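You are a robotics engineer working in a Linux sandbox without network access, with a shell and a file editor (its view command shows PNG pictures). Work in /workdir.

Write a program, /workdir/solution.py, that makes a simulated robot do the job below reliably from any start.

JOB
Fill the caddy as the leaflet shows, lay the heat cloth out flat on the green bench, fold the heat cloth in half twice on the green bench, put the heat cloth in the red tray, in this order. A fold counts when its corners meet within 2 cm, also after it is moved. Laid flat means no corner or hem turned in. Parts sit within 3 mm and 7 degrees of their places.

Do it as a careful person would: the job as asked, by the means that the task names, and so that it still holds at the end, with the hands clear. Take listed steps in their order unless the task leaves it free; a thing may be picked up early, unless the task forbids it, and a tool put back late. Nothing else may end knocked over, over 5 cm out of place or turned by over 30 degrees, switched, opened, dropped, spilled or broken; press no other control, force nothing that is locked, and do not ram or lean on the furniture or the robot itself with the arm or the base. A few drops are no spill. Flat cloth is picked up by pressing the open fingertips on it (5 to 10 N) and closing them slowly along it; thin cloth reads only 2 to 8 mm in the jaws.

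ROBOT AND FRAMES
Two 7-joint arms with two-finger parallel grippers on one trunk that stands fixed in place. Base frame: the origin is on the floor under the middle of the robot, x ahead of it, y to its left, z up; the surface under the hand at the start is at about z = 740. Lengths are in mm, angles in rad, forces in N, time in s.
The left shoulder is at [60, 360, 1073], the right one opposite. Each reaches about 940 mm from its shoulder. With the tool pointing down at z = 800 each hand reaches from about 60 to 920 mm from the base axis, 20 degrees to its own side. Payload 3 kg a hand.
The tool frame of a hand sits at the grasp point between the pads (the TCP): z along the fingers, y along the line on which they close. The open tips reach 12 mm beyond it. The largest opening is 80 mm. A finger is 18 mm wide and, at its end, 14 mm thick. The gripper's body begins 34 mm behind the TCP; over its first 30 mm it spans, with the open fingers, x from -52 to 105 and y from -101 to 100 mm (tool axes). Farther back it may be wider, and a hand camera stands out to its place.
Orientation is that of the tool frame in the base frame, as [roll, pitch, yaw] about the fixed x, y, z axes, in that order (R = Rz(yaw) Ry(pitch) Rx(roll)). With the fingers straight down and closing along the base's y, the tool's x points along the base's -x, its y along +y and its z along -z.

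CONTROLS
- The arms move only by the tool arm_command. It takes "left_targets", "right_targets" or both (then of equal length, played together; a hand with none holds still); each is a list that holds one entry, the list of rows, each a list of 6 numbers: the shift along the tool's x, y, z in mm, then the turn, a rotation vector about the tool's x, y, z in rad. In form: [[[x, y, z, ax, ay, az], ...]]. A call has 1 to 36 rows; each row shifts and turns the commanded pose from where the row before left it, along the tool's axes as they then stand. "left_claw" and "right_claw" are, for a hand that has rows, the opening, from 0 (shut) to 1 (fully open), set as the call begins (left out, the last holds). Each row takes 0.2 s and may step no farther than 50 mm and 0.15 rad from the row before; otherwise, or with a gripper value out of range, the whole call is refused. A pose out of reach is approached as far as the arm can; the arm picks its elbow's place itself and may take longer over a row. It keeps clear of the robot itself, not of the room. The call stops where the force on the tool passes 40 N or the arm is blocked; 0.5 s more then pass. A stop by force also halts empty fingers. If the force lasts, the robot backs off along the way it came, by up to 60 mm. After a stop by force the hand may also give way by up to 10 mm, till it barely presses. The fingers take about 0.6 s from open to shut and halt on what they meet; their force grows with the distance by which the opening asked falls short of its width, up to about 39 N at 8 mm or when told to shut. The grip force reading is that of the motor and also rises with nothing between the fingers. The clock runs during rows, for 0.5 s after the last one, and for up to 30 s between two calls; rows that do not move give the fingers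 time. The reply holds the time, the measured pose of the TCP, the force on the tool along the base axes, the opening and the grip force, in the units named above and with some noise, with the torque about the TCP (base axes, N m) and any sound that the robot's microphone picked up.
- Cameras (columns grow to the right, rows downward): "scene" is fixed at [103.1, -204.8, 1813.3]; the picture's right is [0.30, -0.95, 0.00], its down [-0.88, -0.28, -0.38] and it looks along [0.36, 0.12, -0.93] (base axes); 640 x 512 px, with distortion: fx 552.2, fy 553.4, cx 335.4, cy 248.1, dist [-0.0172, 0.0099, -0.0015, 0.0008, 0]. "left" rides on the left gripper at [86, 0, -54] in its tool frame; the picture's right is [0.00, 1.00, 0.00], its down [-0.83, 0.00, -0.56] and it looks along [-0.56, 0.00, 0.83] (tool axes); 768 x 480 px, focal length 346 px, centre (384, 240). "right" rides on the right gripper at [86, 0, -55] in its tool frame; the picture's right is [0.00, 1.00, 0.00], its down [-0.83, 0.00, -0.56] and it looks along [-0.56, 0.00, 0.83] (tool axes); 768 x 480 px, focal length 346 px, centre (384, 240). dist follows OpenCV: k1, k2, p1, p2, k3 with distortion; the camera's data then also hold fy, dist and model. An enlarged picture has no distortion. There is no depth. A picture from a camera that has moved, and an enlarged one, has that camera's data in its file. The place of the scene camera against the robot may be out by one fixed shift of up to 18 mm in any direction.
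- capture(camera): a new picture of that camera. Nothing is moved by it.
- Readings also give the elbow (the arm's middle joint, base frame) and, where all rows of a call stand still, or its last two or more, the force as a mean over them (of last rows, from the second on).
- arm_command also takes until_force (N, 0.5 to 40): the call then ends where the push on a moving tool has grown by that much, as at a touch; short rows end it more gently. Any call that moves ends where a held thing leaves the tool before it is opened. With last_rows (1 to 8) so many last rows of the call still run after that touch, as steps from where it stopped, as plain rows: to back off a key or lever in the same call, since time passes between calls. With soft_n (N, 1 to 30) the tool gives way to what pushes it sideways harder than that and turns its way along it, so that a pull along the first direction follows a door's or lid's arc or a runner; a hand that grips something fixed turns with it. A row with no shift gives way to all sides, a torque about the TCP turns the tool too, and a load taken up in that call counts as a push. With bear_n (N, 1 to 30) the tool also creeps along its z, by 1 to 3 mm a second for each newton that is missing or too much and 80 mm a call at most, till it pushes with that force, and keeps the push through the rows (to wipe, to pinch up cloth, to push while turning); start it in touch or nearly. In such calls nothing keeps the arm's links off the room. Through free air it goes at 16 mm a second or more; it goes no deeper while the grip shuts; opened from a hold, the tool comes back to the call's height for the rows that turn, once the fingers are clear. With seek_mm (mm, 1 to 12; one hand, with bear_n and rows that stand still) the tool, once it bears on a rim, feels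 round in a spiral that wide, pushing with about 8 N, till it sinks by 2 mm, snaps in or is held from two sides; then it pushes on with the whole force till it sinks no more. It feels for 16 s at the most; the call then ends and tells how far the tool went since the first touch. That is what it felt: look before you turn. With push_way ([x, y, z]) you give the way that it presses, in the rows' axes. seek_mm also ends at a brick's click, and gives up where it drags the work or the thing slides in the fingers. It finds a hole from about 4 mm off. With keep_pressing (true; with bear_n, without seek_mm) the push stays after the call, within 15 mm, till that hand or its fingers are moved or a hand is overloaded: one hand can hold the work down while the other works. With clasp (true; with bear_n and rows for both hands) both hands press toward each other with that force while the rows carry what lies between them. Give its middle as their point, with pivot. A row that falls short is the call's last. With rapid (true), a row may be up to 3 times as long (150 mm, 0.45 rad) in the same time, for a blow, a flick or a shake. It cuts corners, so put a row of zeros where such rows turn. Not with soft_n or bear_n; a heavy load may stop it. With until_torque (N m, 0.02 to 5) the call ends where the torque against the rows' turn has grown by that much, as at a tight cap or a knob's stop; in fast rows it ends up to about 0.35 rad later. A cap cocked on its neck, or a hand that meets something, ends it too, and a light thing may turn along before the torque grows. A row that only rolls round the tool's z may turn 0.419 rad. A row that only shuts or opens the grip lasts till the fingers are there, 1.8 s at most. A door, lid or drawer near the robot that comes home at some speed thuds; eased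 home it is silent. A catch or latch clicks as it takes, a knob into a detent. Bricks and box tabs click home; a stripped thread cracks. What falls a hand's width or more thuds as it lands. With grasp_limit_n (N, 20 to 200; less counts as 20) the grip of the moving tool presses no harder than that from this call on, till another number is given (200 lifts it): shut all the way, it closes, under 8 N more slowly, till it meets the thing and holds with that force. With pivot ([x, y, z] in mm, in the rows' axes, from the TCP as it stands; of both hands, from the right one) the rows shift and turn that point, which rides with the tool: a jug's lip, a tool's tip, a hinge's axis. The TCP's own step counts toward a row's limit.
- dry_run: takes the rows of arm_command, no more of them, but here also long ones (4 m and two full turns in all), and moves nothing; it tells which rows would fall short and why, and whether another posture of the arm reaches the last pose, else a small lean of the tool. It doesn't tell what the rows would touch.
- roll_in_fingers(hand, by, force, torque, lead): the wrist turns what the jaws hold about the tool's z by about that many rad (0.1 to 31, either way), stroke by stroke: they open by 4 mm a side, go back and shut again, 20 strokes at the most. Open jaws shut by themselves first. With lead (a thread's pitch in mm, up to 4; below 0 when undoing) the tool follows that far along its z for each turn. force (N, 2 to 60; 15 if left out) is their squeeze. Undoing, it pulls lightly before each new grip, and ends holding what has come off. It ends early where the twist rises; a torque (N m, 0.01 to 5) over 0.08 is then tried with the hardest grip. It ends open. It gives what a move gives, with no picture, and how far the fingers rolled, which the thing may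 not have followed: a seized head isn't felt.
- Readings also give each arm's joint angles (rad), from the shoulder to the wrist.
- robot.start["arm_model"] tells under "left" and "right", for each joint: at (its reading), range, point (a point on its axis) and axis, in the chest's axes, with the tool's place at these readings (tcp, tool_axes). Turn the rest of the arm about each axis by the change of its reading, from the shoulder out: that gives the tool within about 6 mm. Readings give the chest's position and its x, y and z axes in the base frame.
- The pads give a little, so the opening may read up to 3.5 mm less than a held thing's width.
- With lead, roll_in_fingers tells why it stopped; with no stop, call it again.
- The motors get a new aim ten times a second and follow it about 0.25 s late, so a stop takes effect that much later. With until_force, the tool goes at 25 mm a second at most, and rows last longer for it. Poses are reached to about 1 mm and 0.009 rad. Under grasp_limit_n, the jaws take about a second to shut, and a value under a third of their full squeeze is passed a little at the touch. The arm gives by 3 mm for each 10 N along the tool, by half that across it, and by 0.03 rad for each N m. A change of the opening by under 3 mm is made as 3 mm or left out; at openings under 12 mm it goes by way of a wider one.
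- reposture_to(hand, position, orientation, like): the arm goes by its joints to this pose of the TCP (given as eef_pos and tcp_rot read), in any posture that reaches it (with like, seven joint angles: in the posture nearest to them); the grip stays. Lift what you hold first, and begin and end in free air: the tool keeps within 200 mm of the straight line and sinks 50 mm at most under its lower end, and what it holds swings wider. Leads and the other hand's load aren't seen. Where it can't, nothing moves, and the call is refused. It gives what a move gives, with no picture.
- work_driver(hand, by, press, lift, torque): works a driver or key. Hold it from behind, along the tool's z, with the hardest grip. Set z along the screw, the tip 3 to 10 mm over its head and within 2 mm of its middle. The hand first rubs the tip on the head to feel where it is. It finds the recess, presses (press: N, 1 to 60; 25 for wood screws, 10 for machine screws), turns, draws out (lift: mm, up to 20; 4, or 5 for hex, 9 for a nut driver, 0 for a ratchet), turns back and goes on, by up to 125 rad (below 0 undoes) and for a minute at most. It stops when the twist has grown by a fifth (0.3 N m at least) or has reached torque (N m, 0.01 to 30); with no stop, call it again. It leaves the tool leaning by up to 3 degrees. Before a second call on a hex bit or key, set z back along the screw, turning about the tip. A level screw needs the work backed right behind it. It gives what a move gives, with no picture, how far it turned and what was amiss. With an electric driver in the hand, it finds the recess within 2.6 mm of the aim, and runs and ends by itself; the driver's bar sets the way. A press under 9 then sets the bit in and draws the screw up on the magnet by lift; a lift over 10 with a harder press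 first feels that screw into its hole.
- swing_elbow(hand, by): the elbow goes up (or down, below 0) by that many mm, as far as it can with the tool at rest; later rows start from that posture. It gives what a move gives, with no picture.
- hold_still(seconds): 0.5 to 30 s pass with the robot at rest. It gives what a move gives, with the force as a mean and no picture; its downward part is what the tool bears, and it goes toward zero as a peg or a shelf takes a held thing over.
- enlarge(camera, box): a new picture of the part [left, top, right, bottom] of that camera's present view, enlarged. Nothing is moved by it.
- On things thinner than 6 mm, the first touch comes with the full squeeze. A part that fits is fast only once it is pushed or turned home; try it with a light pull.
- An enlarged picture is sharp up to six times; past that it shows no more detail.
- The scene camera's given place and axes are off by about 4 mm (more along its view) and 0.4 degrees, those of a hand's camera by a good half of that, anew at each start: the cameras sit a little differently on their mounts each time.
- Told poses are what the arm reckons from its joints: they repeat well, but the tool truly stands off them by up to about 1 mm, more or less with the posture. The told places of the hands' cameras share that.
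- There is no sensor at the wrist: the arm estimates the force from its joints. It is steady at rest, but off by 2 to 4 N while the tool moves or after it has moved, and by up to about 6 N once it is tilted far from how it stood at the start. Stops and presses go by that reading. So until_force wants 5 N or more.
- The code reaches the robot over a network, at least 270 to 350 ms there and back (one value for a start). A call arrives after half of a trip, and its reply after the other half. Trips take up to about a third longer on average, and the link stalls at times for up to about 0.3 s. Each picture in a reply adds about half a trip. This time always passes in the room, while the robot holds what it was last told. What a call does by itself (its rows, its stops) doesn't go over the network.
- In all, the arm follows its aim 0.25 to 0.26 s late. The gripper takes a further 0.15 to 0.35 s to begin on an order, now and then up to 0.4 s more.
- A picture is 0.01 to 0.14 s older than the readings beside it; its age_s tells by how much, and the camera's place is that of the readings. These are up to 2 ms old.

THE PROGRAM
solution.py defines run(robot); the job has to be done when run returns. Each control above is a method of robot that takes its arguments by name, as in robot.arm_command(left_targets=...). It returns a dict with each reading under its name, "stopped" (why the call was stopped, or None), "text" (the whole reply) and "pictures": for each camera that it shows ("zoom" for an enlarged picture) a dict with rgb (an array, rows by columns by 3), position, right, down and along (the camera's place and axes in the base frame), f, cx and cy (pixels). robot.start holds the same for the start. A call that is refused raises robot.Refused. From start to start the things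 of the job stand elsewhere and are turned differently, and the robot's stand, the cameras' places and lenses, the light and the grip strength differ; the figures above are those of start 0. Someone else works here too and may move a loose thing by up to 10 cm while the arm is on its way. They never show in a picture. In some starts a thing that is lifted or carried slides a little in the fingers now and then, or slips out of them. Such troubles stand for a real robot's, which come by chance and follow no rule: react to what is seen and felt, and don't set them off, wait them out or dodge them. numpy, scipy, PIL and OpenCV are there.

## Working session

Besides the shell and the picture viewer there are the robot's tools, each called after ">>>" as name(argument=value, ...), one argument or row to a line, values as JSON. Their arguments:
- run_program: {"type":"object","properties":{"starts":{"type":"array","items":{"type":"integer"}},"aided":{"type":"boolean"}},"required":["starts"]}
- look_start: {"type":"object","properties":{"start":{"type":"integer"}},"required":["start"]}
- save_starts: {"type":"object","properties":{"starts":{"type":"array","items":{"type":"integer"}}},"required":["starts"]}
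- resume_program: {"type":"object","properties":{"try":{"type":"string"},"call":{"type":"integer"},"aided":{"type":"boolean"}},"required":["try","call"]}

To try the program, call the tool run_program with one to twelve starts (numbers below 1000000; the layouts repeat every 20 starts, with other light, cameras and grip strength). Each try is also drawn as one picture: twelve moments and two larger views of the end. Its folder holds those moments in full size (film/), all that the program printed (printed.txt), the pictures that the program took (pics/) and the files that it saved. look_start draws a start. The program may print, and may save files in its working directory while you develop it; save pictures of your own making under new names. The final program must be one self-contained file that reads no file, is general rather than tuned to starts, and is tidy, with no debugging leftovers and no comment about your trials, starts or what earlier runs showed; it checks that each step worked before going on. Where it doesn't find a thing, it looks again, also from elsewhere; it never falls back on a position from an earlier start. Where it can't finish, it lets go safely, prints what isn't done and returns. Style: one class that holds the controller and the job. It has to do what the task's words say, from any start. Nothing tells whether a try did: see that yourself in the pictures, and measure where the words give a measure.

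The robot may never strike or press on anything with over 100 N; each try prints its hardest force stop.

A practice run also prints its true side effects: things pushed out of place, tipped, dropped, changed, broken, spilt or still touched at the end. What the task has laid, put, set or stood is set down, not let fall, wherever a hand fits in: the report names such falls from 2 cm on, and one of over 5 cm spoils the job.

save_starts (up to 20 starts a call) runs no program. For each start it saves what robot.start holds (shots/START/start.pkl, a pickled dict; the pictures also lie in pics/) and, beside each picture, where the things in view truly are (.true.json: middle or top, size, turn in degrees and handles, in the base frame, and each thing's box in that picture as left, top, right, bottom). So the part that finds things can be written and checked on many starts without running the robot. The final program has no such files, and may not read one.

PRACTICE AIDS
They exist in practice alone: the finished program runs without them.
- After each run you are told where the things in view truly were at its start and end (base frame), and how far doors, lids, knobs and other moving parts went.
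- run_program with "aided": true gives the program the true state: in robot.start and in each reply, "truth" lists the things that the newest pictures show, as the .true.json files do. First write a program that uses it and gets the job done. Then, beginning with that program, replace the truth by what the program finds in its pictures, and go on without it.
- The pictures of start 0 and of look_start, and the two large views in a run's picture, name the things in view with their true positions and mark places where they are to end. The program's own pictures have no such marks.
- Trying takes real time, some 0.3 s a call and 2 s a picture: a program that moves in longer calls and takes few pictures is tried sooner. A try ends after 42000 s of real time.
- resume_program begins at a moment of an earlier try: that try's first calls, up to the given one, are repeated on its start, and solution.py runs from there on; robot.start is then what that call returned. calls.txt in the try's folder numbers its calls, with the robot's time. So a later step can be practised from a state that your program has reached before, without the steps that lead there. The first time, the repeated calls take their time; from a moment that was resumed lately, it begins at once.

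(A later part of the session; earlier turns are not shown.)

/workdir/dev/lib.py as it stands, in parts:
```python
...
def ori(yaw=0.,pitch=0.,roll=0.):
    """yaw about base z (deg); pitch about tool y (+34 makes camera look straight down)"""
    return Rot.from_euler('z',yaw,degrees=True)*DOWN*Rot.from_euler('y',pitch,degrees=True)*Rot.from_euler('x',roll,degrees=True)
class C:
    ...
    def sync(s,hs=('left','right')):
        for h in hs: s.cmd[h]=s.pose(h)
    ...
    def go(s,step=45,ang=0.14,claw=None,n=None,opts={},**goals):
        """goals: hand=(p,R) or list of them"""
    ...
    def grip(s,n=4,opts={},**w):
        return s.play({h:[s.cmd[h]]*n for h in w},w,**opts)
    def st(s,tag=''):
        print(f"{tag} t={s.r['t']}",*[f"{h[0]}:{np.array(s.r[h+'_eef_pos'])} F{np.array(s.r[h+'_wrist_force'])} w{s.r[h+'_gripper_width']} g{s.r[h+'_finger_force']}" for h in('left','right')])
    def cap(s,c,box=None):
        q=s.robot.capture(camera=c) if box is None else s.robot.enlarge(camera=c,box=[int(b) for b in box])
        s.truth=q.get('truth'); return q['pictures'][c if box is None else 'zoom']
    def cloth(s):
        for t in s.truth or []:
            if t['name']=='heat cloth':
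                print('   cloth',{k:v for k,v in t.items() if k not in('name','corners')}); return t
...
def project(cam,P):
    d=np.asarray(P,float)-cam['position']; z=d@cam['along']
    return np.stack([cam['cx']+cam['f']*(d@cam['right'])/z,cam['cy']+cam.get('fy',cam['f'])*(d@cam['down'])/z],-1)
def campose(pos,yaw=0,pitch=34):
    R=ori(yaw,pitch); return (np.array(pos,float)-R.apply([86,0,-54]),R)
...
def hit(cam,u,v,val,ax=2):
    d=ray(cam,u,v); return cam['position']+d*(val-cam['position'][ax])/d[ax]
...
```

View /workdir/v/m.png

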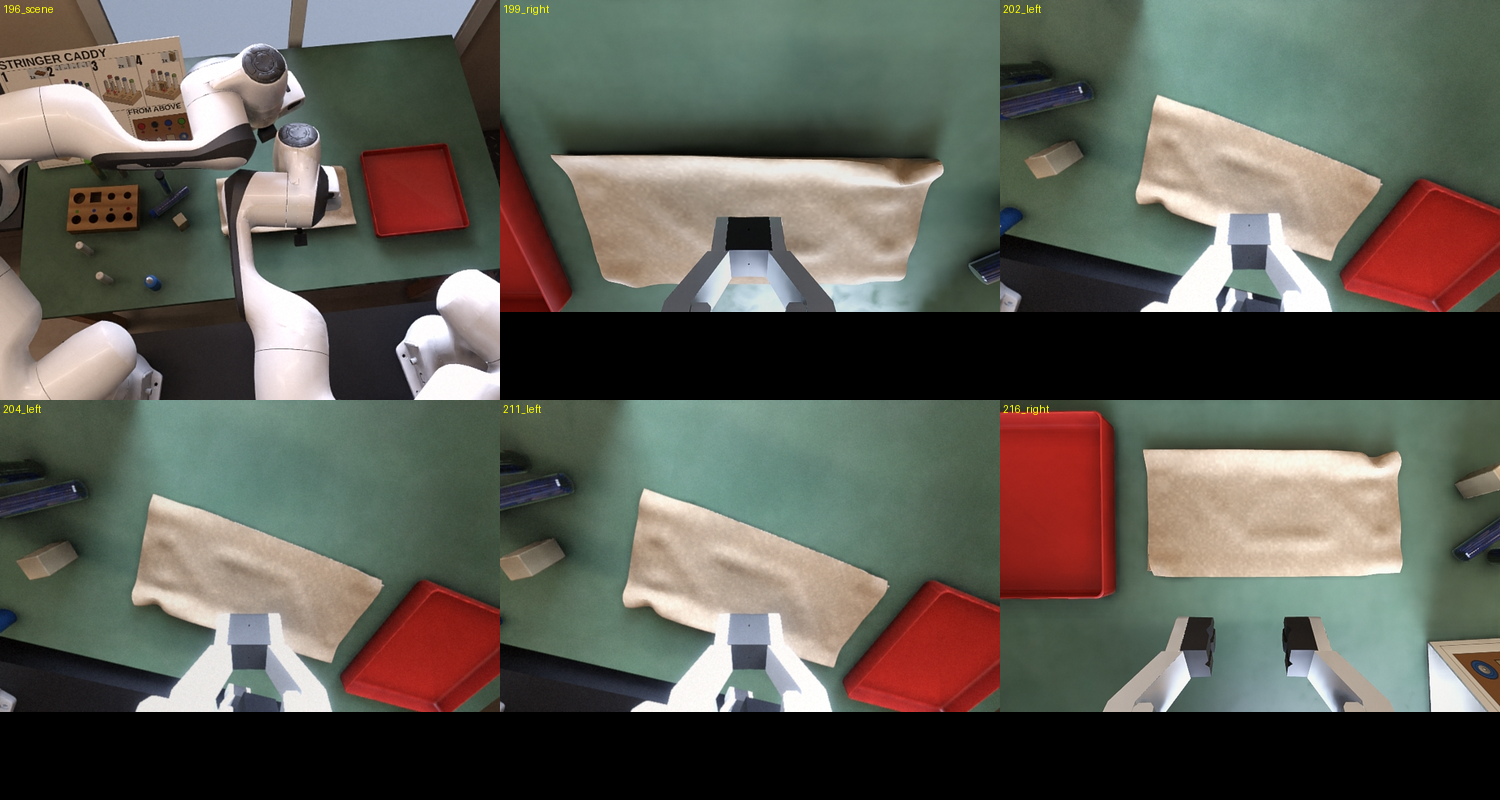

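```bash
cd /workdir; ls; cat dev/lib.py; cat solution.py; cat dev/mont.py; ls runs
```

```text
dev
pics
runs
shots
solution.py
start0
v
import time, numpy as np, cv2
from scipy.spatial.transform import Rotation as Rot
np.set_printoptions(precision=1, suppress=True, linewidth=200)
DOWN=Rot.from_euler('xyz',[np.pi,0,np.pi])
def ori(yaw=0.,pitch=0.,roll=0.):
    """yaw about base z (deg); pitch about tool y (+34 makes camera look straight down)"""
    return Rot.from_euler('z',yaw,degrees=True)*DOWN*Rot.from_euler('y',pitch,degrees=True)*Rot.from_euler('x',roll,degrees=True)
class C:
    def __init__(s,robot):
        s.robot=robot; s.r=robot.start; s.cmd={}
        if 'left_eef_pos' not in s.r: s.r=robot.hold_still(seconds=0.5)
        s.sync()
    def pose(s,h): return np.array(s.r[h+'_eef_pos']), Rot.from_euler('xyz',s.r[h+'_tcp_rot'])
    def sync(s,hs=('left','right')):
        for h in hs: s.cmd[h]=s.pose(h)
    def play(s,paths,claw=None,**k):
        """paths: hand -> list of (p,R)"""
        n=len(next(iter(paths.values())))
        for a in range(0,n,36):
            args={}
            for h,P in paths.items():
                p,R=s.cmd[h]; rows=[]
                for q,Q in P[a:a+36]:
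                    rows.append([float(x) for x in np.r_[R.inv().apply(q-p),(R.inv()*Q).as_rotvec()]]); p,R=q,Q
                args[h+'_targets']=[rows]; s.cmd[h]=(p,R)
                if claw and h in claw and a==0: args[h+'_claw']=float(np.clip(claw[h]/80,0,1))
            s.r=s.robot.arm_command(**args,**k)
            extra=[l for l in s.r['text'].split('\n') if not l.startswith(('t:','left_','right_','stops so far','chest','left joints','right joints'))]
            if extra and 'as much as was asked' not in extra[0]: print('   >>',extra)
            if s.r['stopped'] or 'bear_n' in k or any(np.linalg.norm(s.pose(h)[0]-s.cmd[h][0])>8 for h in paths):
                if not s.r['stopped'] and 'bear_n' not in k: print('   short',[(s.pose(h)[0],s.cmd[h][0]) for h in paths])
                s.sync(paths); return False
        return True
    def go(s,step=45,ang=0.14,claw=None,n=None,opts={},**goals):
        """goals: hand=(p,R) or list of them"""
        G={h:([g] if isinstance(g,tuple) else g) for h,g in goals.items()}
        paths={h:[] for h in G}; cur={h:s.cmd[h] for h in G}
        for i in range(max(len(g) for g in G.values())):
            seg={}
            for h in G:
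                q,Q=G[h][min(i,len(G[h])-1)]
                q=cur[h][0] if q is None else np.array(q,float); Q=cur[h][1] if Q is None else Q
                seg[h]=(cur[h][0],cur[h][1],q-cur[h][0],(cur[h][1].inv()*Q).as_rotvec()); cur[h]=(q,Q)
            m=n or int(max(1,*[np.ceil(max(np.linalg.norm(d)/step,np.linalg.norm(v)/ang)-1e-6) for _,_,d,v in seg.values()]))
            for h,(p,R,d,v) in seg.items():
                paths[h]+=[(p+d*j/m,R*Rot.from_rotvec(v*j/m)) for j in range(1,m+1)]
        return s.play(paths,claw,**opts)
    def grip(s,n=4,opts={},**w):
        return s.play({h:[s.cmd[h]]*n for h in w},w,**opts)
    def st(s,tag=''):
        print(f"{tag} t={s.r['t']}",*[f"{h[0]}:{np.array(s.r[h+'_eef_pos'])} F{np.array(s.r[h+'_wrist_force'])} w{s.r[h+'_gripper_width']} g{s.r[h+'_finger_force']}" for h in('left','right')])
    def cap(s,c,box=None):
        q=s.robot.capture(camera=c) if box is None else s.robot.enlarge(camera=c,box=[int(b) for b in box])
        s.truth=q.get('truth'); return q['pictures'][c if box is None else 'zoom']
    def cloth(s):
        for t in s.truth or []:
            if t['name']=='heat cloth':
                print('   cloth',{k:v for k,v in t.items() if k not in('name','corners')}); return t
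    def zoomat(s,P,half=250,c='scene'):
        cam=s.scene if hasattr(s,'scene') else None
        if cam is None: cam=s.scene=s.cap('scene')
        u=project(cam,np.array(P,float)); d=np.dot(np.array(P)-cam['position'],cam['along']); r=half*cam['f']/d
        return s.cap('scene',[max(0,u[0]-r*1.25),max(0,u[1]-r),min(640,u[0]+r*1.25),min(512,u[1]+r)])
def project(cam,P):
    d=np.asarray(P,float)-cam['position']; z=d@cam['along']
    return np.stack([cam['cx']+cam['f']*(d@cam['right'])/z,cam['cy']+cam.get('fy',cam['f'])*(d@cam['down'])/z],-1)
def campose(pos,yaw=0,pitch=34):
    R=ori(yaw,pitch); return (np.array(pos,float)-R.apply([86,0,-54]),R)
def pinch(c,h,P,yaw,w=35,pic=False):
    c.go(**{h:[(None,None),([P[0],P[1],max(850,c.cmd[h][0][2]-100)],ori(yaw)),([P[0],P[1],765],None)]},claw={h:w})
    c.go(**{h:([P[0],P[1],745],None)},step=5,opts=dict(until_force=6))
    if pic: c.cap(h)
    c.grip(**{h:0},n=6,opts=dict(bear_n=7)); c.st('pinched')
    if pic: c.cap(h)
def shake(c,hs,v,k=2):
    P={h:[] for h in hs}
    for h in hs:
        p,R=c.cmd[h]
        for i in range(k): P[h]+=[(p+np.array(v),R),(p,R)]
        P[h]+=[(p,R)]*3
    c.play(P,rapid=True)
def pinch(c,h,P,yaw,w=40,pic=False,F=7,roll=0,pitch=0,hi=850):
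    c.go(**{h:[([P[0],P[1],hi],ori(yaw,pitch,roll)),([P[0],P[1],762],None)]},claw={h:w})
    c.go(**{h:([P[0],P[1],745],None)},step=5,opts=dict(until_force=6))
    if pic: c.cap(h)
    c.grip(**{h:13},n=2,opts=dict(bear_n=F)); 
    c.grip(**{h:0},n=1); print('pinched',c.r['t'],np.array(c.r[h+'_eef_pos']),np.array(c.r[h+'_wrist_force']),'w',c.r[h+'_gripper_width'],'g',c.r[h+'_finger_force'])
    if pic: c.cap(h)
    p,R=c.cmd[h]; c.cmd[h]=(p-[0,0,3],R)
    return c.r[h+'_gripper_width']
import json,glob
def load(f):
    f=sorted(glob.glob(f))[-1]
    cam={k:(np.array(v) if isinstance(v,list) else v) for k,v in json.load(open(f[:-4]+'.json')).items()}
    cam['rgb']=cv2.imread(f)[:,:,::-1].copy(); return cam
def ray(cam,u,v): return cam['along']+cam['right']*(u-cam['cx'])/cam['f']+cam['down']*(v-cam['cy'])/cam.get('fy',cam['f'])
def hit(cam,u,v,val,ax=2):
    d=ray(cam,u,v); return cam['position']+d*(val-cam['position'][ax])/d[ax]
def pinch(c,h,P,yaw,w=40,pic=False,F=7,roll=0,pitch=0,hi=850,z0=760):
    c.go(**{h:[([P[0],P[1],hi],ori(yaw,pitch,roll)),([P[0],P[1],z0],None)]},claw={h:w})
    c.go(**{h:([P[0],P[1],745],None)},step=4,opts=dict(until_force=5))
    if pic: c.cap(h)
    c.grip(**{h:13},n=2,opts=dict(bear_n=F)); 
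    c.grip(**{h:0},n=3); print('pinched',c.r['t'],np.array(c.r[h+'_eef_pos']),np.array(c.r[h+'_wrist_force']),'w',c.r[h+'_gripper_width'],'g',c.r[h+'_finger_force'])
    if pic: c.cap(h)
    p,R=c.cmd[h]; c.cmd[h]=(p-[0,0,2.5],R)
    return c.r[h+'_gripper_width']
def home(c,h,p,yaw=0):
    c.r=c.robot.reposture_to(hand=h,position=list(p),orientation=list(ori(yaw).as_euler('xyz')),like=[0.1,0,0.1,2.2,0,1,0.2]); c.sync([h])
import sys; sys.path.insert(0,'/workdir/dev')
from lib import *
def run(robot):
    c=C(robot); t0=time.time()
    xn,xf=388,513
    def both(pts,step,**k):
        c.go(left=[([xf,y,z],None) for y,z in pts],right=[([xn,y,z],None) for y,z in pts],step=step,**k)
    w=56
    c.go(right=([xn-30,-59,900],ori(0,12)),left=[([550,200,1050],ori(-90)),([xf+30,-59,950],ori(-180,12))],claw=dict(right=w,left=w))
    both([(-59,800)],40); both([(-59,758)],20); c.st(); c.cap('scene')
    c.grip(right=w,n=3,opts=dict(bear_n=10)); c.st('bear')
    c.grip(right=0,n=1,opts=dict(bear_n=10)); c.st('shut'); c.cap('right'); c.cloth()
    c.grip(left=w,n=3,opts=dict(bear_n=10)); c.st('bear')
    c.grip(left=0,n=1,opts=dict(bear_n=10)); c.st('shut'); c.cap('left'); c.cloth()
    for h in c.cmd: c.cmd[h]=(c.cmd[h][0]-[0,0,3],c.cmd[h][1])
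    both([(-59,800),(-59,950)],25); c.sync(); c.st(); c.cap('left'); c.cloth()
    both([(50,950)],25); c.grip(left=0,n=1); both([(50,925)],20)
    both([(-150,764)],35); both([(-170,760)],10); c.st(); c.cap('left'); c.cloth()
    c.grip(left=30,right=30,n=1)
    both([(-170,800),(-150,950)],40)
    c.go(left=[([500,200,1100],ori(-90)),([400,450,1100],ori())]); c.go(right=campose([500,-90,1050]))
    c.cap('right'); t=c.cloth()
    print(time.time()-t0)
import sys,glob,os
from PIL import Image,ImageDraw
# mont.py run [pattern...] -> v/m.png
def main():
    a=sys.argv[1:]; W=int(os.environ.get('W',480)); cols=int(os.environ.get('C',3))
    run=sorted(glob.glob(f'/workdir/runs/{a[0]}*'))[-1]
    fs=[]
    for p in (a[1:] or ['*']): fs+=sorted(glob.glob(f'{run}/pics/{p}.png')) or sorted(glob.glob(f'{run}/{p}.png'))or sorted(glob.glob(f'{run}/{p}.jpg'))
    if len(a)==1: fs=[f for f in fs if not os.path.basename(f).startswith('000')]
    sl=os.environ.get('S')
    if sl: fs=eval(f'fs[{sl}]')
    ims=[Image.open(f).convert('RGB') for f in fs]
    H=int(max(i.height*W/i.width for i in ims))
    M=Image.new('RGB',(W*cols,H*((len(ims)+cols-1)//cols)))
    for k,(f,i) in enumerate(zip(fs,ims)):
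        i=i.resize((W,int(i.height*W/i.width)),Image.LANCZOS); ImageDraw.Draw(i).text((3,3),os.path.basename(f)[:-4],fill=(255,255,0)); M.paste(i,(k%cols*W,k//cols*H))
    M.save('/workdir/v/m.png'); print(run,len(fs),M.size)
main()
002_start0
003_start10
004_start10
005_start10
006_start10
007_start10
008_start10
009_start10
010_start10
011_start10
012_start10
013_start10
014_start10
015_start10
016_start10
017_start10
018_start10
019_start10
020_start10
021_start10
```

View /workdir/start0/pics/000_scene.png

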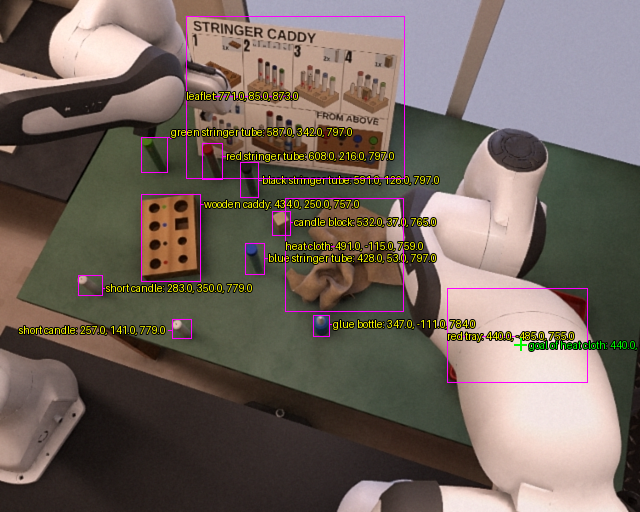

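```bash
cd /workdir; cat > solution.py <<'EOF'
import sys; sys.path.insert(0,'/workdir/dev')
from lib import *
def rows(c,h,W):
    p,R=c.cmd[h]; out=[]
    for q,Q in W:
        q=np.array(q,float); out.append([float(x) for x in np.r_[R.inv().apply(q-p),(R.inv()*Q).as_rotvec()]]); p,R=q,Q
    return [out]
def run(robot):
    c=C(robot)
    c.go(left=([480,250,1000],ori(-90)),right=([480,-330,1000],ori(90)))
    first=True
    for cy in (-60,):
      for sp in (130,):
        for th in (-90,-60,-30,0,30,60,90):
          for pit in (0,10,20,30):
            u=np.array([-np.sin(np.radians(th)),np.cos(np.radians(th)),0]); M=np.array([480,cy,760.])
            L=[(M+u*200+[0,0,150],ori(-90+th,pit)),(M+u*sp/2,ori(-90+th,pit))]
            R=[(M-u*200+[0,0,150],ori(90+th,pit)),(M-u*sp/2,ori(90+th,pit))]
            try:
                r=robot.dry_run(left_targets=rows(c,'left',L),right_targets=rows(c,'right',R))
                if first: print(r.keys()); first=False
                print(sp,th,pit,r['text'][:260].replace('\n',' | '))
            except Exception as e: print(sp,th,pit,'EXC',str(e)[:200])
EOF
```

```text
(no output)
```

>>> run_program(
  starts=[10],
  aided=true,
)

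```text
start 10: the program ran to its end; ended at 15 s after 29 calls; force stops 0; side effects: none; picture: runs/022_start10/film.png
truly, at the start (base frame, mm): wooden caddy middle [469.0, 394.0, 757.0], turned 88.0 degrees; green stringer tube middle [564.0, 405.0, 797.0], turned -91.0 degrees; red stringer tube middle [566.0, 348.0, 797.0], turned -87.0 degrees; blue stringer tube middle [515.0, 185.0, 797.0], turned -56.0 degrees; black stringer tube middle [507.0, 238.0, 797.0], turned -64.0 degrees; short candle middle [290.0, 386.0, 779.0], turned -112.0 degrees; short candle middle [366.0, 433.0, 779.0], turned -116.0 degrees; candle block middle [412.0, 204.0, 765.0], turned -146.0 degrees; glue bottle middle [269.0, 276.0, 784.0], turned 101.0 degrees; heat cloth middle [508.0, -64.0, 759.0], its own corners [[496.0, -2.0, 741.0], [446.0, -122.0, 747.0], [509.0, -206.0, 741.0], [565.0, 8.0, 741.0]], 30% lying open; green bench top [570.0, -7.0, 740.0], turned 90.0 degrees; kit tray top [440.0, -385.0, 744.0], turned -90.0 degrees; leaflet middle [708.0, 362.0, 873.0], turned -87.0 degrees; red tray middle [440.0, -385.0, 755.0], turned -90.0 degrees
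truly, at the end (base frame, mm): wooden caddy middle [469.0, 394.0, 757.0], turned 88.0 degrees; green stringer tube middle [564.0, 405.0, 797.0], turned -91.0 degrees; red stringer tube middle [566.0, 348.0, 797.0], turned -87.0 degrees; blue stringer tube middle [515.0, 185.0, 797.0], turned -56.0 degrees; black stringer tube middle [507.0, 238.0, 797.0], turned -64.0 degrees; short candle middle [290.0, 386.0, 779.0], turned -112.0 degrees; short candle middle [366.0, 433.0, 779.0], turned -116.0 degrees; candle block middle [412.0, 204.0, 765.0], turned -146.0 degrees; glue bottle middle [269.0, 276.0, 784.0], turned 101.0 degrees; heat cloth middle [508.0, -64.0, 759.0], its own corners [[496.0, -2.0, 741.0], [446.0, -122.0, 747.0], [509.0, -206.0, 741.0], [565.0, 8.0, 741.0]], 30% lying open; green bench top [570.0, -7.0, 740.0], turned 90.0 degrees; kit tray top [440.0, -385.0, 744.0], turned -90.0 degrees; red tray middle [440.0, -385.0, 755.0], turned -90.0 degrees; leaflet middle [708.0, 362.0, 873.0], turned -87.0 degrees
er posture of the arm reaches the last pose) | right hand would fall short: row 2 (row 2: the arm would meet the other arm; short by 91.0 mm and 0.0 ra
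130 30 30 left hand would fall short: row 2 (row 2: the arm would meet the other arm; short by 155.0 mm and 0.0 rad; another posture of the arm reaches the last pose) | right hand would fall short: row 2 (row 2: the arm would meet the other arm; short by 151.0 mm and 0.0 
130 60 0 left hand would fall short: row 2 (row 2: the arm would meet the other arm; short by 58.0 mm and 0.0 rad; another posture of the arm reaches the last pose)
130 60 10 left hand would fall short: row 2 (row 2: the arm would meet the other arm; short by 21.0 mm and 0.0 rad; another posture of the arm reaches the last pose) | right hand would fall short: row 2 (row 2: the arm would meet the other arm; short by 21.0 mm and 0.0 ra
130 60 20 left hand would fall short: row 2 (row 2: the arm would meet the other arm; short by 101.0 mm and 0.0 rad; another posture of the arm reaches the last pose) | right hand would fall short: row 2 (row 2: the arm would meet the other arm; short by 91.0 mm and 0.0 r
130 60 30 left hand would fall short: row 2 (row 2: the arm would meet the other arm; short by 161.0 mm and 0.0 rad; another posture of the arm reaches the last pose) | right hand would fall short: row 2 (row 2: the arm would meet the other arm; short by 150.0 mm and 0.0 
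130 90 0 left hand would fall short: row 2 (row 2: the arm would meet the other arm; short by 38.0 mm and 0.0 rad; another posture of the arm reaches the last pose) | right hand would fall short: row 2 (row 2: the arm would meet the other arm; short by 21.0 mm and 0.0 ra
130 90 10 left hand would fall short: row 2 (row 2: the arm would meet the other arm; short by 72.0 mm and 0.0 rad; another posture of the arm reaches the last pose) | right hand would fall short: row 2 (row 2: the arm would meet the other arm; short by 74.0 mm and 0.0 ra
130 90 20 left hand would fall short: row 2 (row 2: the arm would meet the other arm; short by 117.0 mm and 0.0 rad; another posture of the arm reaches the last pose) | right hand would fall short: row 2 (row 2: the arm would meet the other arm; short by 112.0 mm and 0.0 
130 90 30 left hand would fall short: row 1, 2 (row 1: the arm would meet the other arm; short by 4.0 mm and 0.017 rad; another posture of the arm reaches the last pose) | right hand would fall short: row 2 (row 2: the arm would meet the other arm; short by 117.0 mm and 0
```

```bash
cd /workdir; cut -c1-200 runs/022_start10/printed.txt
```

```text
dict_keys(['stopped', 'text', 'every row is in reach', 'truth', 'pictures'])
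130 -90 0 every row is in reach
130 -90 10 every row is in reach
130 -90 20 left hand would fall short: row 2 (row 2: the arm would meet the other arm; short by 72.0 mm and 0.0 rad; another posture of the arm reaches the last pose) | right hand would fall short: ro
130 -90 30 left hand would fall short: row 2 (row 2: the arm would meet the other arm; short by 153.0 mm and 0.0 rad; another posture of the arm reaches the last pose) | right hand would fall short: r
130 -60 0 every row is in reach
130 -60 10 left hand would fall short: row 2 (row 2: the arm would meet the other arm; short by 21.0 mm and 0.0 rad; another posture of the arm reaches the last pose) | right hand would fall short: ro
130 -60 20 left hand would fall short: row 2 (row 2: the arm would meet the other arm; short by 97.0 mm and 0.0 rad; another posture of the arm reaches the last pose) | right hand would fall short: ro
130 -60 30 left hand would fall short: row 2 (row 2: the arm would meet the other arm; short by 156.0 mm and 0.0 rad; another posture of the arm reaches the last pose) | right hand would fall short: r
130 -30 0 every row is in reach
130 -30 10 left hand would fall short: row 2 (row 2: the arm would meet the other arm; short by 21.0 mm and 0.0 rad; another posture of the arm reaches the last pose) | right hand would fall short: ro
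130 -30 20 left hand would fall short: row 2 (row 2: the arm would meet the other arm; short by 97.0 mm and 0.0 rad; another posture of the arm reaches the last pose) | right hand would fall short: ro
130 -30 30 left hand would fall short: row 2 (row 2: the arm would meet the other arm; short by 155.0 mm and 0.0 rad; another posture of the arm reaches the last pose) | right hand would fall short: r
130 0 0 every row is in reach
130 0 10 left hand would fall short: row 2 (row 2: the arm would meet the other arm; short by 21.0 mm and 0.0 rad; another posture of the arm reaches the last pose) | right hand would fall short: row 
130 0 20 left hand would fall short: row 2 (row 2: the arm would meet the other arm; short by 96.0 mm and 0.0 rad; another posture of the arm reaches the last pose) | right hand would fall short: row 
130 0 30 left hand would fall short: row 2 (row 2: the arm would meet the other arm; short by 155.0 mm and 0.0 rad; another posture of the arm reaches the last pose) | right hand would fall short: row
130 30 0 every row is in reach
130 30 10 left hand would fall short: row 2 (row 2: the arm would meet the other arm; short by 21.0 mm and 0.0 rad; another posture of the arm reaches the last pose) | right hand would fall short: row
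130 30 20 left hand would fall short: row 2 (row 2: the arm would meet the other arm; short by 97.0 mm and 0.0 rad; another posture of the arm reaches the last pose) | right hand would fall short: row
130 30 30 left hand would fall short: row 2 (row 2: the arm would meet the other arm; short by 155.0 mm and 0.0 rad; another posture of the arm reaches the last pose) | right hand would fall short: ro
130 60 0 left hand would fall short: row 2 (row 2: the arm would meet the other arm; short by 58.0 mm and 0.0 rad; another posture of the arm reaches the last pose)
130 60 10 left hand would fall short: row 2 (row 2: the arm would meet the other arm; short by 21.0 mm and 0.0 rad; another posture of the arm reaches the last pose) | right hand would fall short: row
130 60 20 left hand would fall short: row 2 (row 2: the arm would meet the other arm; short by 101.0 mm and 0.0 rad; another posture of the arm reaches the last pose) | right hand would fall short: ro
130 60 30 left hand would fall short: row 2 (row 2: the arm would meet the other arm; short by 161.0 mm and 0.0 rad; another posture of the arm reaches the last pose) | right hand would fall short: ro
130 90 0 left hand would fall short: row 2 (row 2: the arm would meet the other arm; short by 38.0 mm and 0.0 rad; another posture of the arm reaches the last pose) | right hand would fall short: row 
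130 90 10 left hand would fall short: row 2 (row 2: the arm would meet the other arm; short by 72.0 mm and 0.0 rad; another posture of the arm reaches the last pose) | right hand would fall short: row
130 90 20 left hand would fall short: row 2 (row 2: the arm would meet the other arm; short by 117.0 mm and 0.0 rad; another posture of the arm reaches the last pose) | right hand would fall short: ro
130 90 30 left hand would fall short: row 1, 2 (row 1: the arm would meet the other arm; short by 4.0 mm and 0.017 rad; another posture of the arm reaches the last pose) | right hand would fall short:
```

```bash
cd /workdir
cat > solution.py <<'EOF'
import sys; sys.path.insert(0,'/workdir/dev')
from lib import *
def run(robot):
    c=C(robot); t0=time.time()
    xn,xf=386,519
    def both(pts,step,**k):
        c.go(left=[([xf,y,z],None) for y,z in pts],right=[([xn,y,z],None) for y,z in pts],step=step,**k)
    w=56
    c.go(right=([xn-30,-59,900],ori(0,-12)),left=[([550,200,1050],ori(-90)),([xf+30,-59,950],ori(-180,6))],claw=dict(right=w,left=w))
    both([(-59,800)],40); c.cap('left'); both([(-59,758)],20); c.st(); 
    c.grip(right=w,left=w,n=3,opts=dict(bear_n=8)); c.st('bear'); c.cap('left')
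    c.grip(right=0,left=0,n=1,opts=dict(bear_n=8)); c.st('shut'); c.cap('right'); c.cap('left'); c.cloth()
    for h in c.cmd: c.cmd[h]=(c.cmd[h][0]-[0,0,3],c.cmd[h][1])
    both([(-59,800),(-59,950)],25); c.sync(); c.st(); c.cap('left'); c.cloth()
    both([(50,950)],25); c.grip(left=0,n=1); both([(50,925)],20)
    both([(-150,764)],35); both([(-170,760)],10); c.st(); c.cap('left'); c.cloth()
    c.grip(left=30,right=30,n=1)
    both([(-170,800),(-150,950)],40)
    c.go(left=[([500,200,1100],ori(-90)),([400,450,1100],ori())]); c.go(right=campose([455,-90,1050]))
    c.cap('right'); t=c.cloth()
    print(time.time()-t0)
EOF
```

```text
(no output)
```

>>> resume_program(
  try="018_start10",
  call=142,
  aided=true,
)

```text
start 10: the program ran to its end; ended at 329 s after 22 calls; force stops 0; side effects: none; picture: runs/023_start10/film.png
truly, at the start (base frame, mm): wooden caddy middle [469.0, 394.0, 757.0], turned 88.0 degrees; green stringer tube middle [564.0, 405.0, 797.0], turned -91.0 degrees; red stringer tube middle [566.0, 348.0, 797.0], turned -87.0 degrees; blue stringer tube middle [515.0, 185.0, 797.0], turned -56.0 degrees; black stringer tube middle [507.0, 238.0, 797.0], turned -64.0 degrees; short candle middle [290.0, 386.0, 779.0], turned -112.0 degrees; short candle middle [366.0, 433.0, 779.0], turned -116.0 degrees; candle block middle [412.0, 204.0, 765.0], turned -146.0 degrees; glue bottle middle [269.0, 276.0, 784.0], turned 101.0 degrees; heat cloth middle [508.0, -64.0, 759.0], its own corners [[496.0, -2.0, 741.0], [446.0, -122.0, 747.0], [509.0, -206.0, 741.0], [565.0, 8.0, 741.0]], 30% lying open; green bench top [570.0, -7.0, 740.0], turned 90.0 degrees; kit tray top [440.0, -385.0, 744.0], turned -90.0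 degrees; leaflet middle [708.0, 362.0, 873.0], turned -87.0 degrees; red tray middle [440.0, -385.0, 755.0], turned -90.0 degrees
truly, at the end (base frame, mm): wooden caddy middle [469.0, 394.0, 757.0], turned 88.0 degrees; green stringer tube middle [564.0, 405.0, 797.0], turned -91.0 degrees; red stringer tube middle [566.0, 348.0, 797.0], turned -87.0 degrees; blue stringer tube middle [475.0, 232.0, 751.0], turned -145.0 degrees; black stringer tube middle [507.0, 238.0, 797.0], turned -64.0 degrees; short candle middle [290.0, 386.0, 779.0], turned -112.0 degrees; short candle middle [366.0, 433.0, 779.0], turned -116.0 degrees; candle block middle [412.0, 204.0, 765.0], turned -146.0 degrees; glue bottle middle [269.0, 276.0, 784.0], turned 101.0 degrees; heat cloth middle [445.0, -110.0, 746.0], its own corners [[519.0, -28.0, 741.0], [517.0, -23.0, 744.0], [525.0, -20.0, 741.0], [521.0, -49.0, 741.0]], 26% lying open; green bench top [570.0, -7.0, 740.0], turned 90.0 degrees; kit tray top [440.0, -385.0, 744.0], turned -90.0 degrees; red tray middle [440.0, -385.0, 755.0], turned -90.0 degrees; leaflet middle [708.0, 362.0, 873.0], turned -87.0 degrees
 t=293.4 l:[518.9 -58.9 757.6] F[0.7 1.1 0.4] w56.1 g0.0 r:[386.  -60.8 758.3] F[ 0.2 -0.1 -0.1] w55.4 g0.1
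bear t=294.9 l:[519.1 -60.  756. ] F[-0.9  2.6  9.4] w56.1 g0.3 r:[387.2 -60.5 755.9] F[-0.4 -0.5  6.7] w55.4 g0.1
shut t=301.4 l:[518.9 -60.2 756.2] F[-1.   1.3  7.4] w4.1 g7.3 r:[387.6 -60.  756.5] F[2.8 0.  2.9] w3.1 g24.1
   cloth {'centre': [450.0, -60.0, 743.0], 'top_z': 762.0, 'own_corners': [[527.0, -208.0, 741.0], [527.0, 81.0, 741.0], [533.0, 87.0, 741.0], [530.0, -199.0, 743.0]], 'lies_open': 0.45}
 t=305.6 l:[519.5 -57.7 948.3] F[-2.   0.8 -1.4] w3.7 g6.6 r:[386.2 -59.  949.9] F[ 0.9  0.1 -0.9] w3.1 g25.4
   cloth {'centre': [442.0, -60.0, 869.0], 'top_z': 954.0, 'own_corners': [[515.0, -53.0, 786.0], [507.0, -52.0, 785.0], [516.0, -52.0, 785.0], [505.0, -60.0, 793.0]], 'lies_open': 0.07}
   >> ['right hand out of reach, approached as far as the arm can: row 5 (row 5: the arm would meet the other arm; short by 14.0 mm and 0.0 rad)']
   short [(array([517.9,  49.5, 950.6]), array([519.,  50., 950.])), (array([385.5,  37. , 949.2]), array([386.,  50., 950.]))]
 t=315.5 l:[ 519.2 -169.9  760.5] F[-2.7  1.6 -0.6] w3.7 g6.3 r:[ 385.3 -171.   761.6] F[2.3 0.  0.3] w3.1 g24.8
   cloth {'centre': [444.0, -109.0, 745.0], 'top_z': 765.0, 'own_corners': [[518.0, -28.0, 741.0], [516.0, -25.0, 744.0], [524.0, -23.0, 741.0], [521.0, -49.0, 741.0]], 'lies_open': 0.25}
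   cloth {'centre': [445.0, -110.0, 746.0], 'top_z': 770.0, 'own_corners': [[519.0, -28.0, 741.0], [517.0, -23.0, 744.0], [525.0, -20.0, 741.0], [521.0, -49.0, 741.0]], 'lies_open': 0.26}
118.71207618713379
```

```bash
cd /workdir; W=600 C=2 python dev/mont.py 023
```

```text
/workdir/runs/023_start10 8 (1200, 1500)
```

View /workdir/v/m.png

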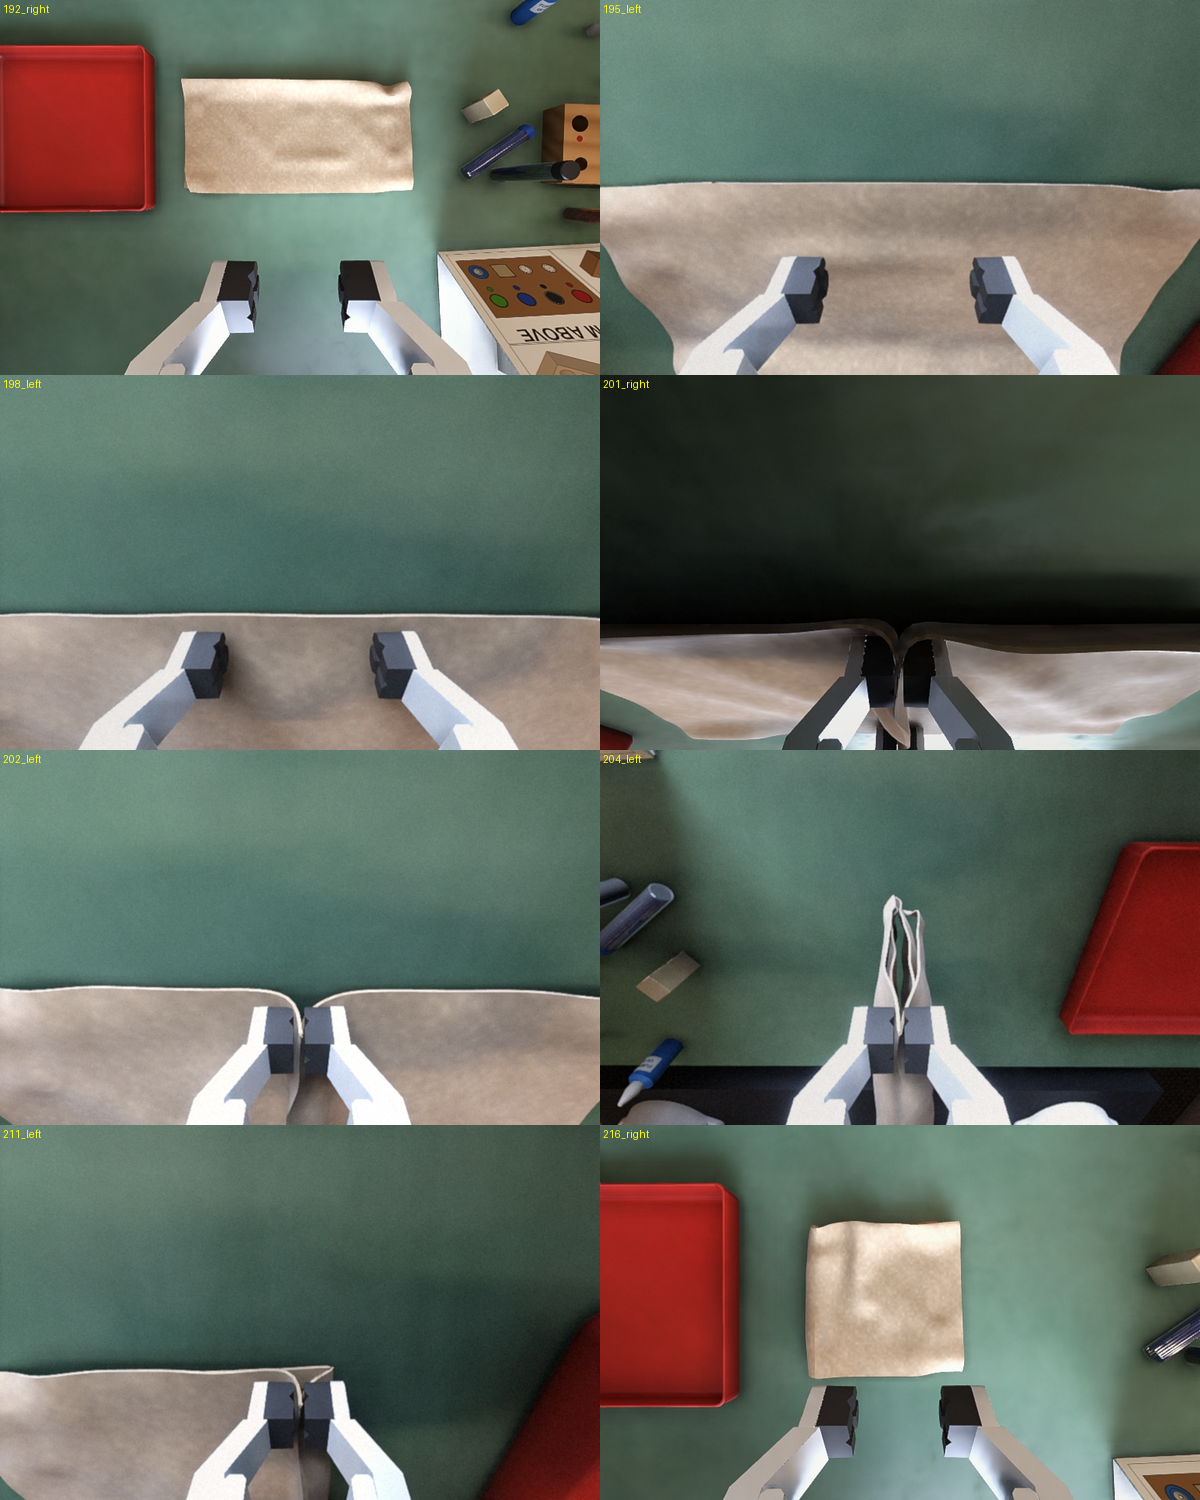

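```bash
cd /workdir; tail -5 runs/023_start10/calls.txt | cut -c1-200
cat > solution.py <<'EOF'
import sys; sys.path.insert(0,'/workdir/dev')
from lib import *
def run(robot):
    c=C(robot); t0=time.time()
    cam=c.cap('right'); c.cloth()
    im=cam['rgb'].astype(int); m=(im[...,0]>im[...,1]+8)&(im[...,1]>90)
    row=int(project(cam,[450,-100,745])[1]); us=np.nonzero(m[row,230:520])[0]+230
    ye=hit(cam,us.min(),row,745)[1]; print('edge',ye)
    w=40; y=ye-2+w/2
    c.go(right=[([450,y,850],ori(0,0,0)),([450,y,775],None)],claw=dict(right=w)); c.cap('right')
    c.go(right=([450,y,758],None),step=8); c.st()
    c.grip(right=w,n=3,opts=dict(bear_n=6)); c.st('bear'); c.cap('right')
    c.grip(right=0,n=1,opts=dict(bear_n=6)); c.st('shut'); c.cap('right'); c.cloth()
    c.go(right=[([450,y,790],None)],step=15); c.sync()
    c.go(right=[([448,-230,850],None)],step=20); c.st(); c.cap('right'); c.cloth()
    c.go(right=[([445,-330,850],None)],step=25); c.cap('right'); c.cloth()
    c.go(right=[([440,-440,800],None),([440,-460,766],None)],step=25); c.st(); c.cap('right'); c.cloth()
    c.grip(right=30,n=1)
    c.go(right=[([440,-460,850],None),campose([440,-385,1050])])
    c.cap('right'); t=c.cloth()
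    print(time.time()-t0)
EOF
```

```text
160 317.9 s arm_command
161 319.8 s arm_command
162 325.7 s arm_command
163 327.7 s arm_command
164 328.2 s capture
```

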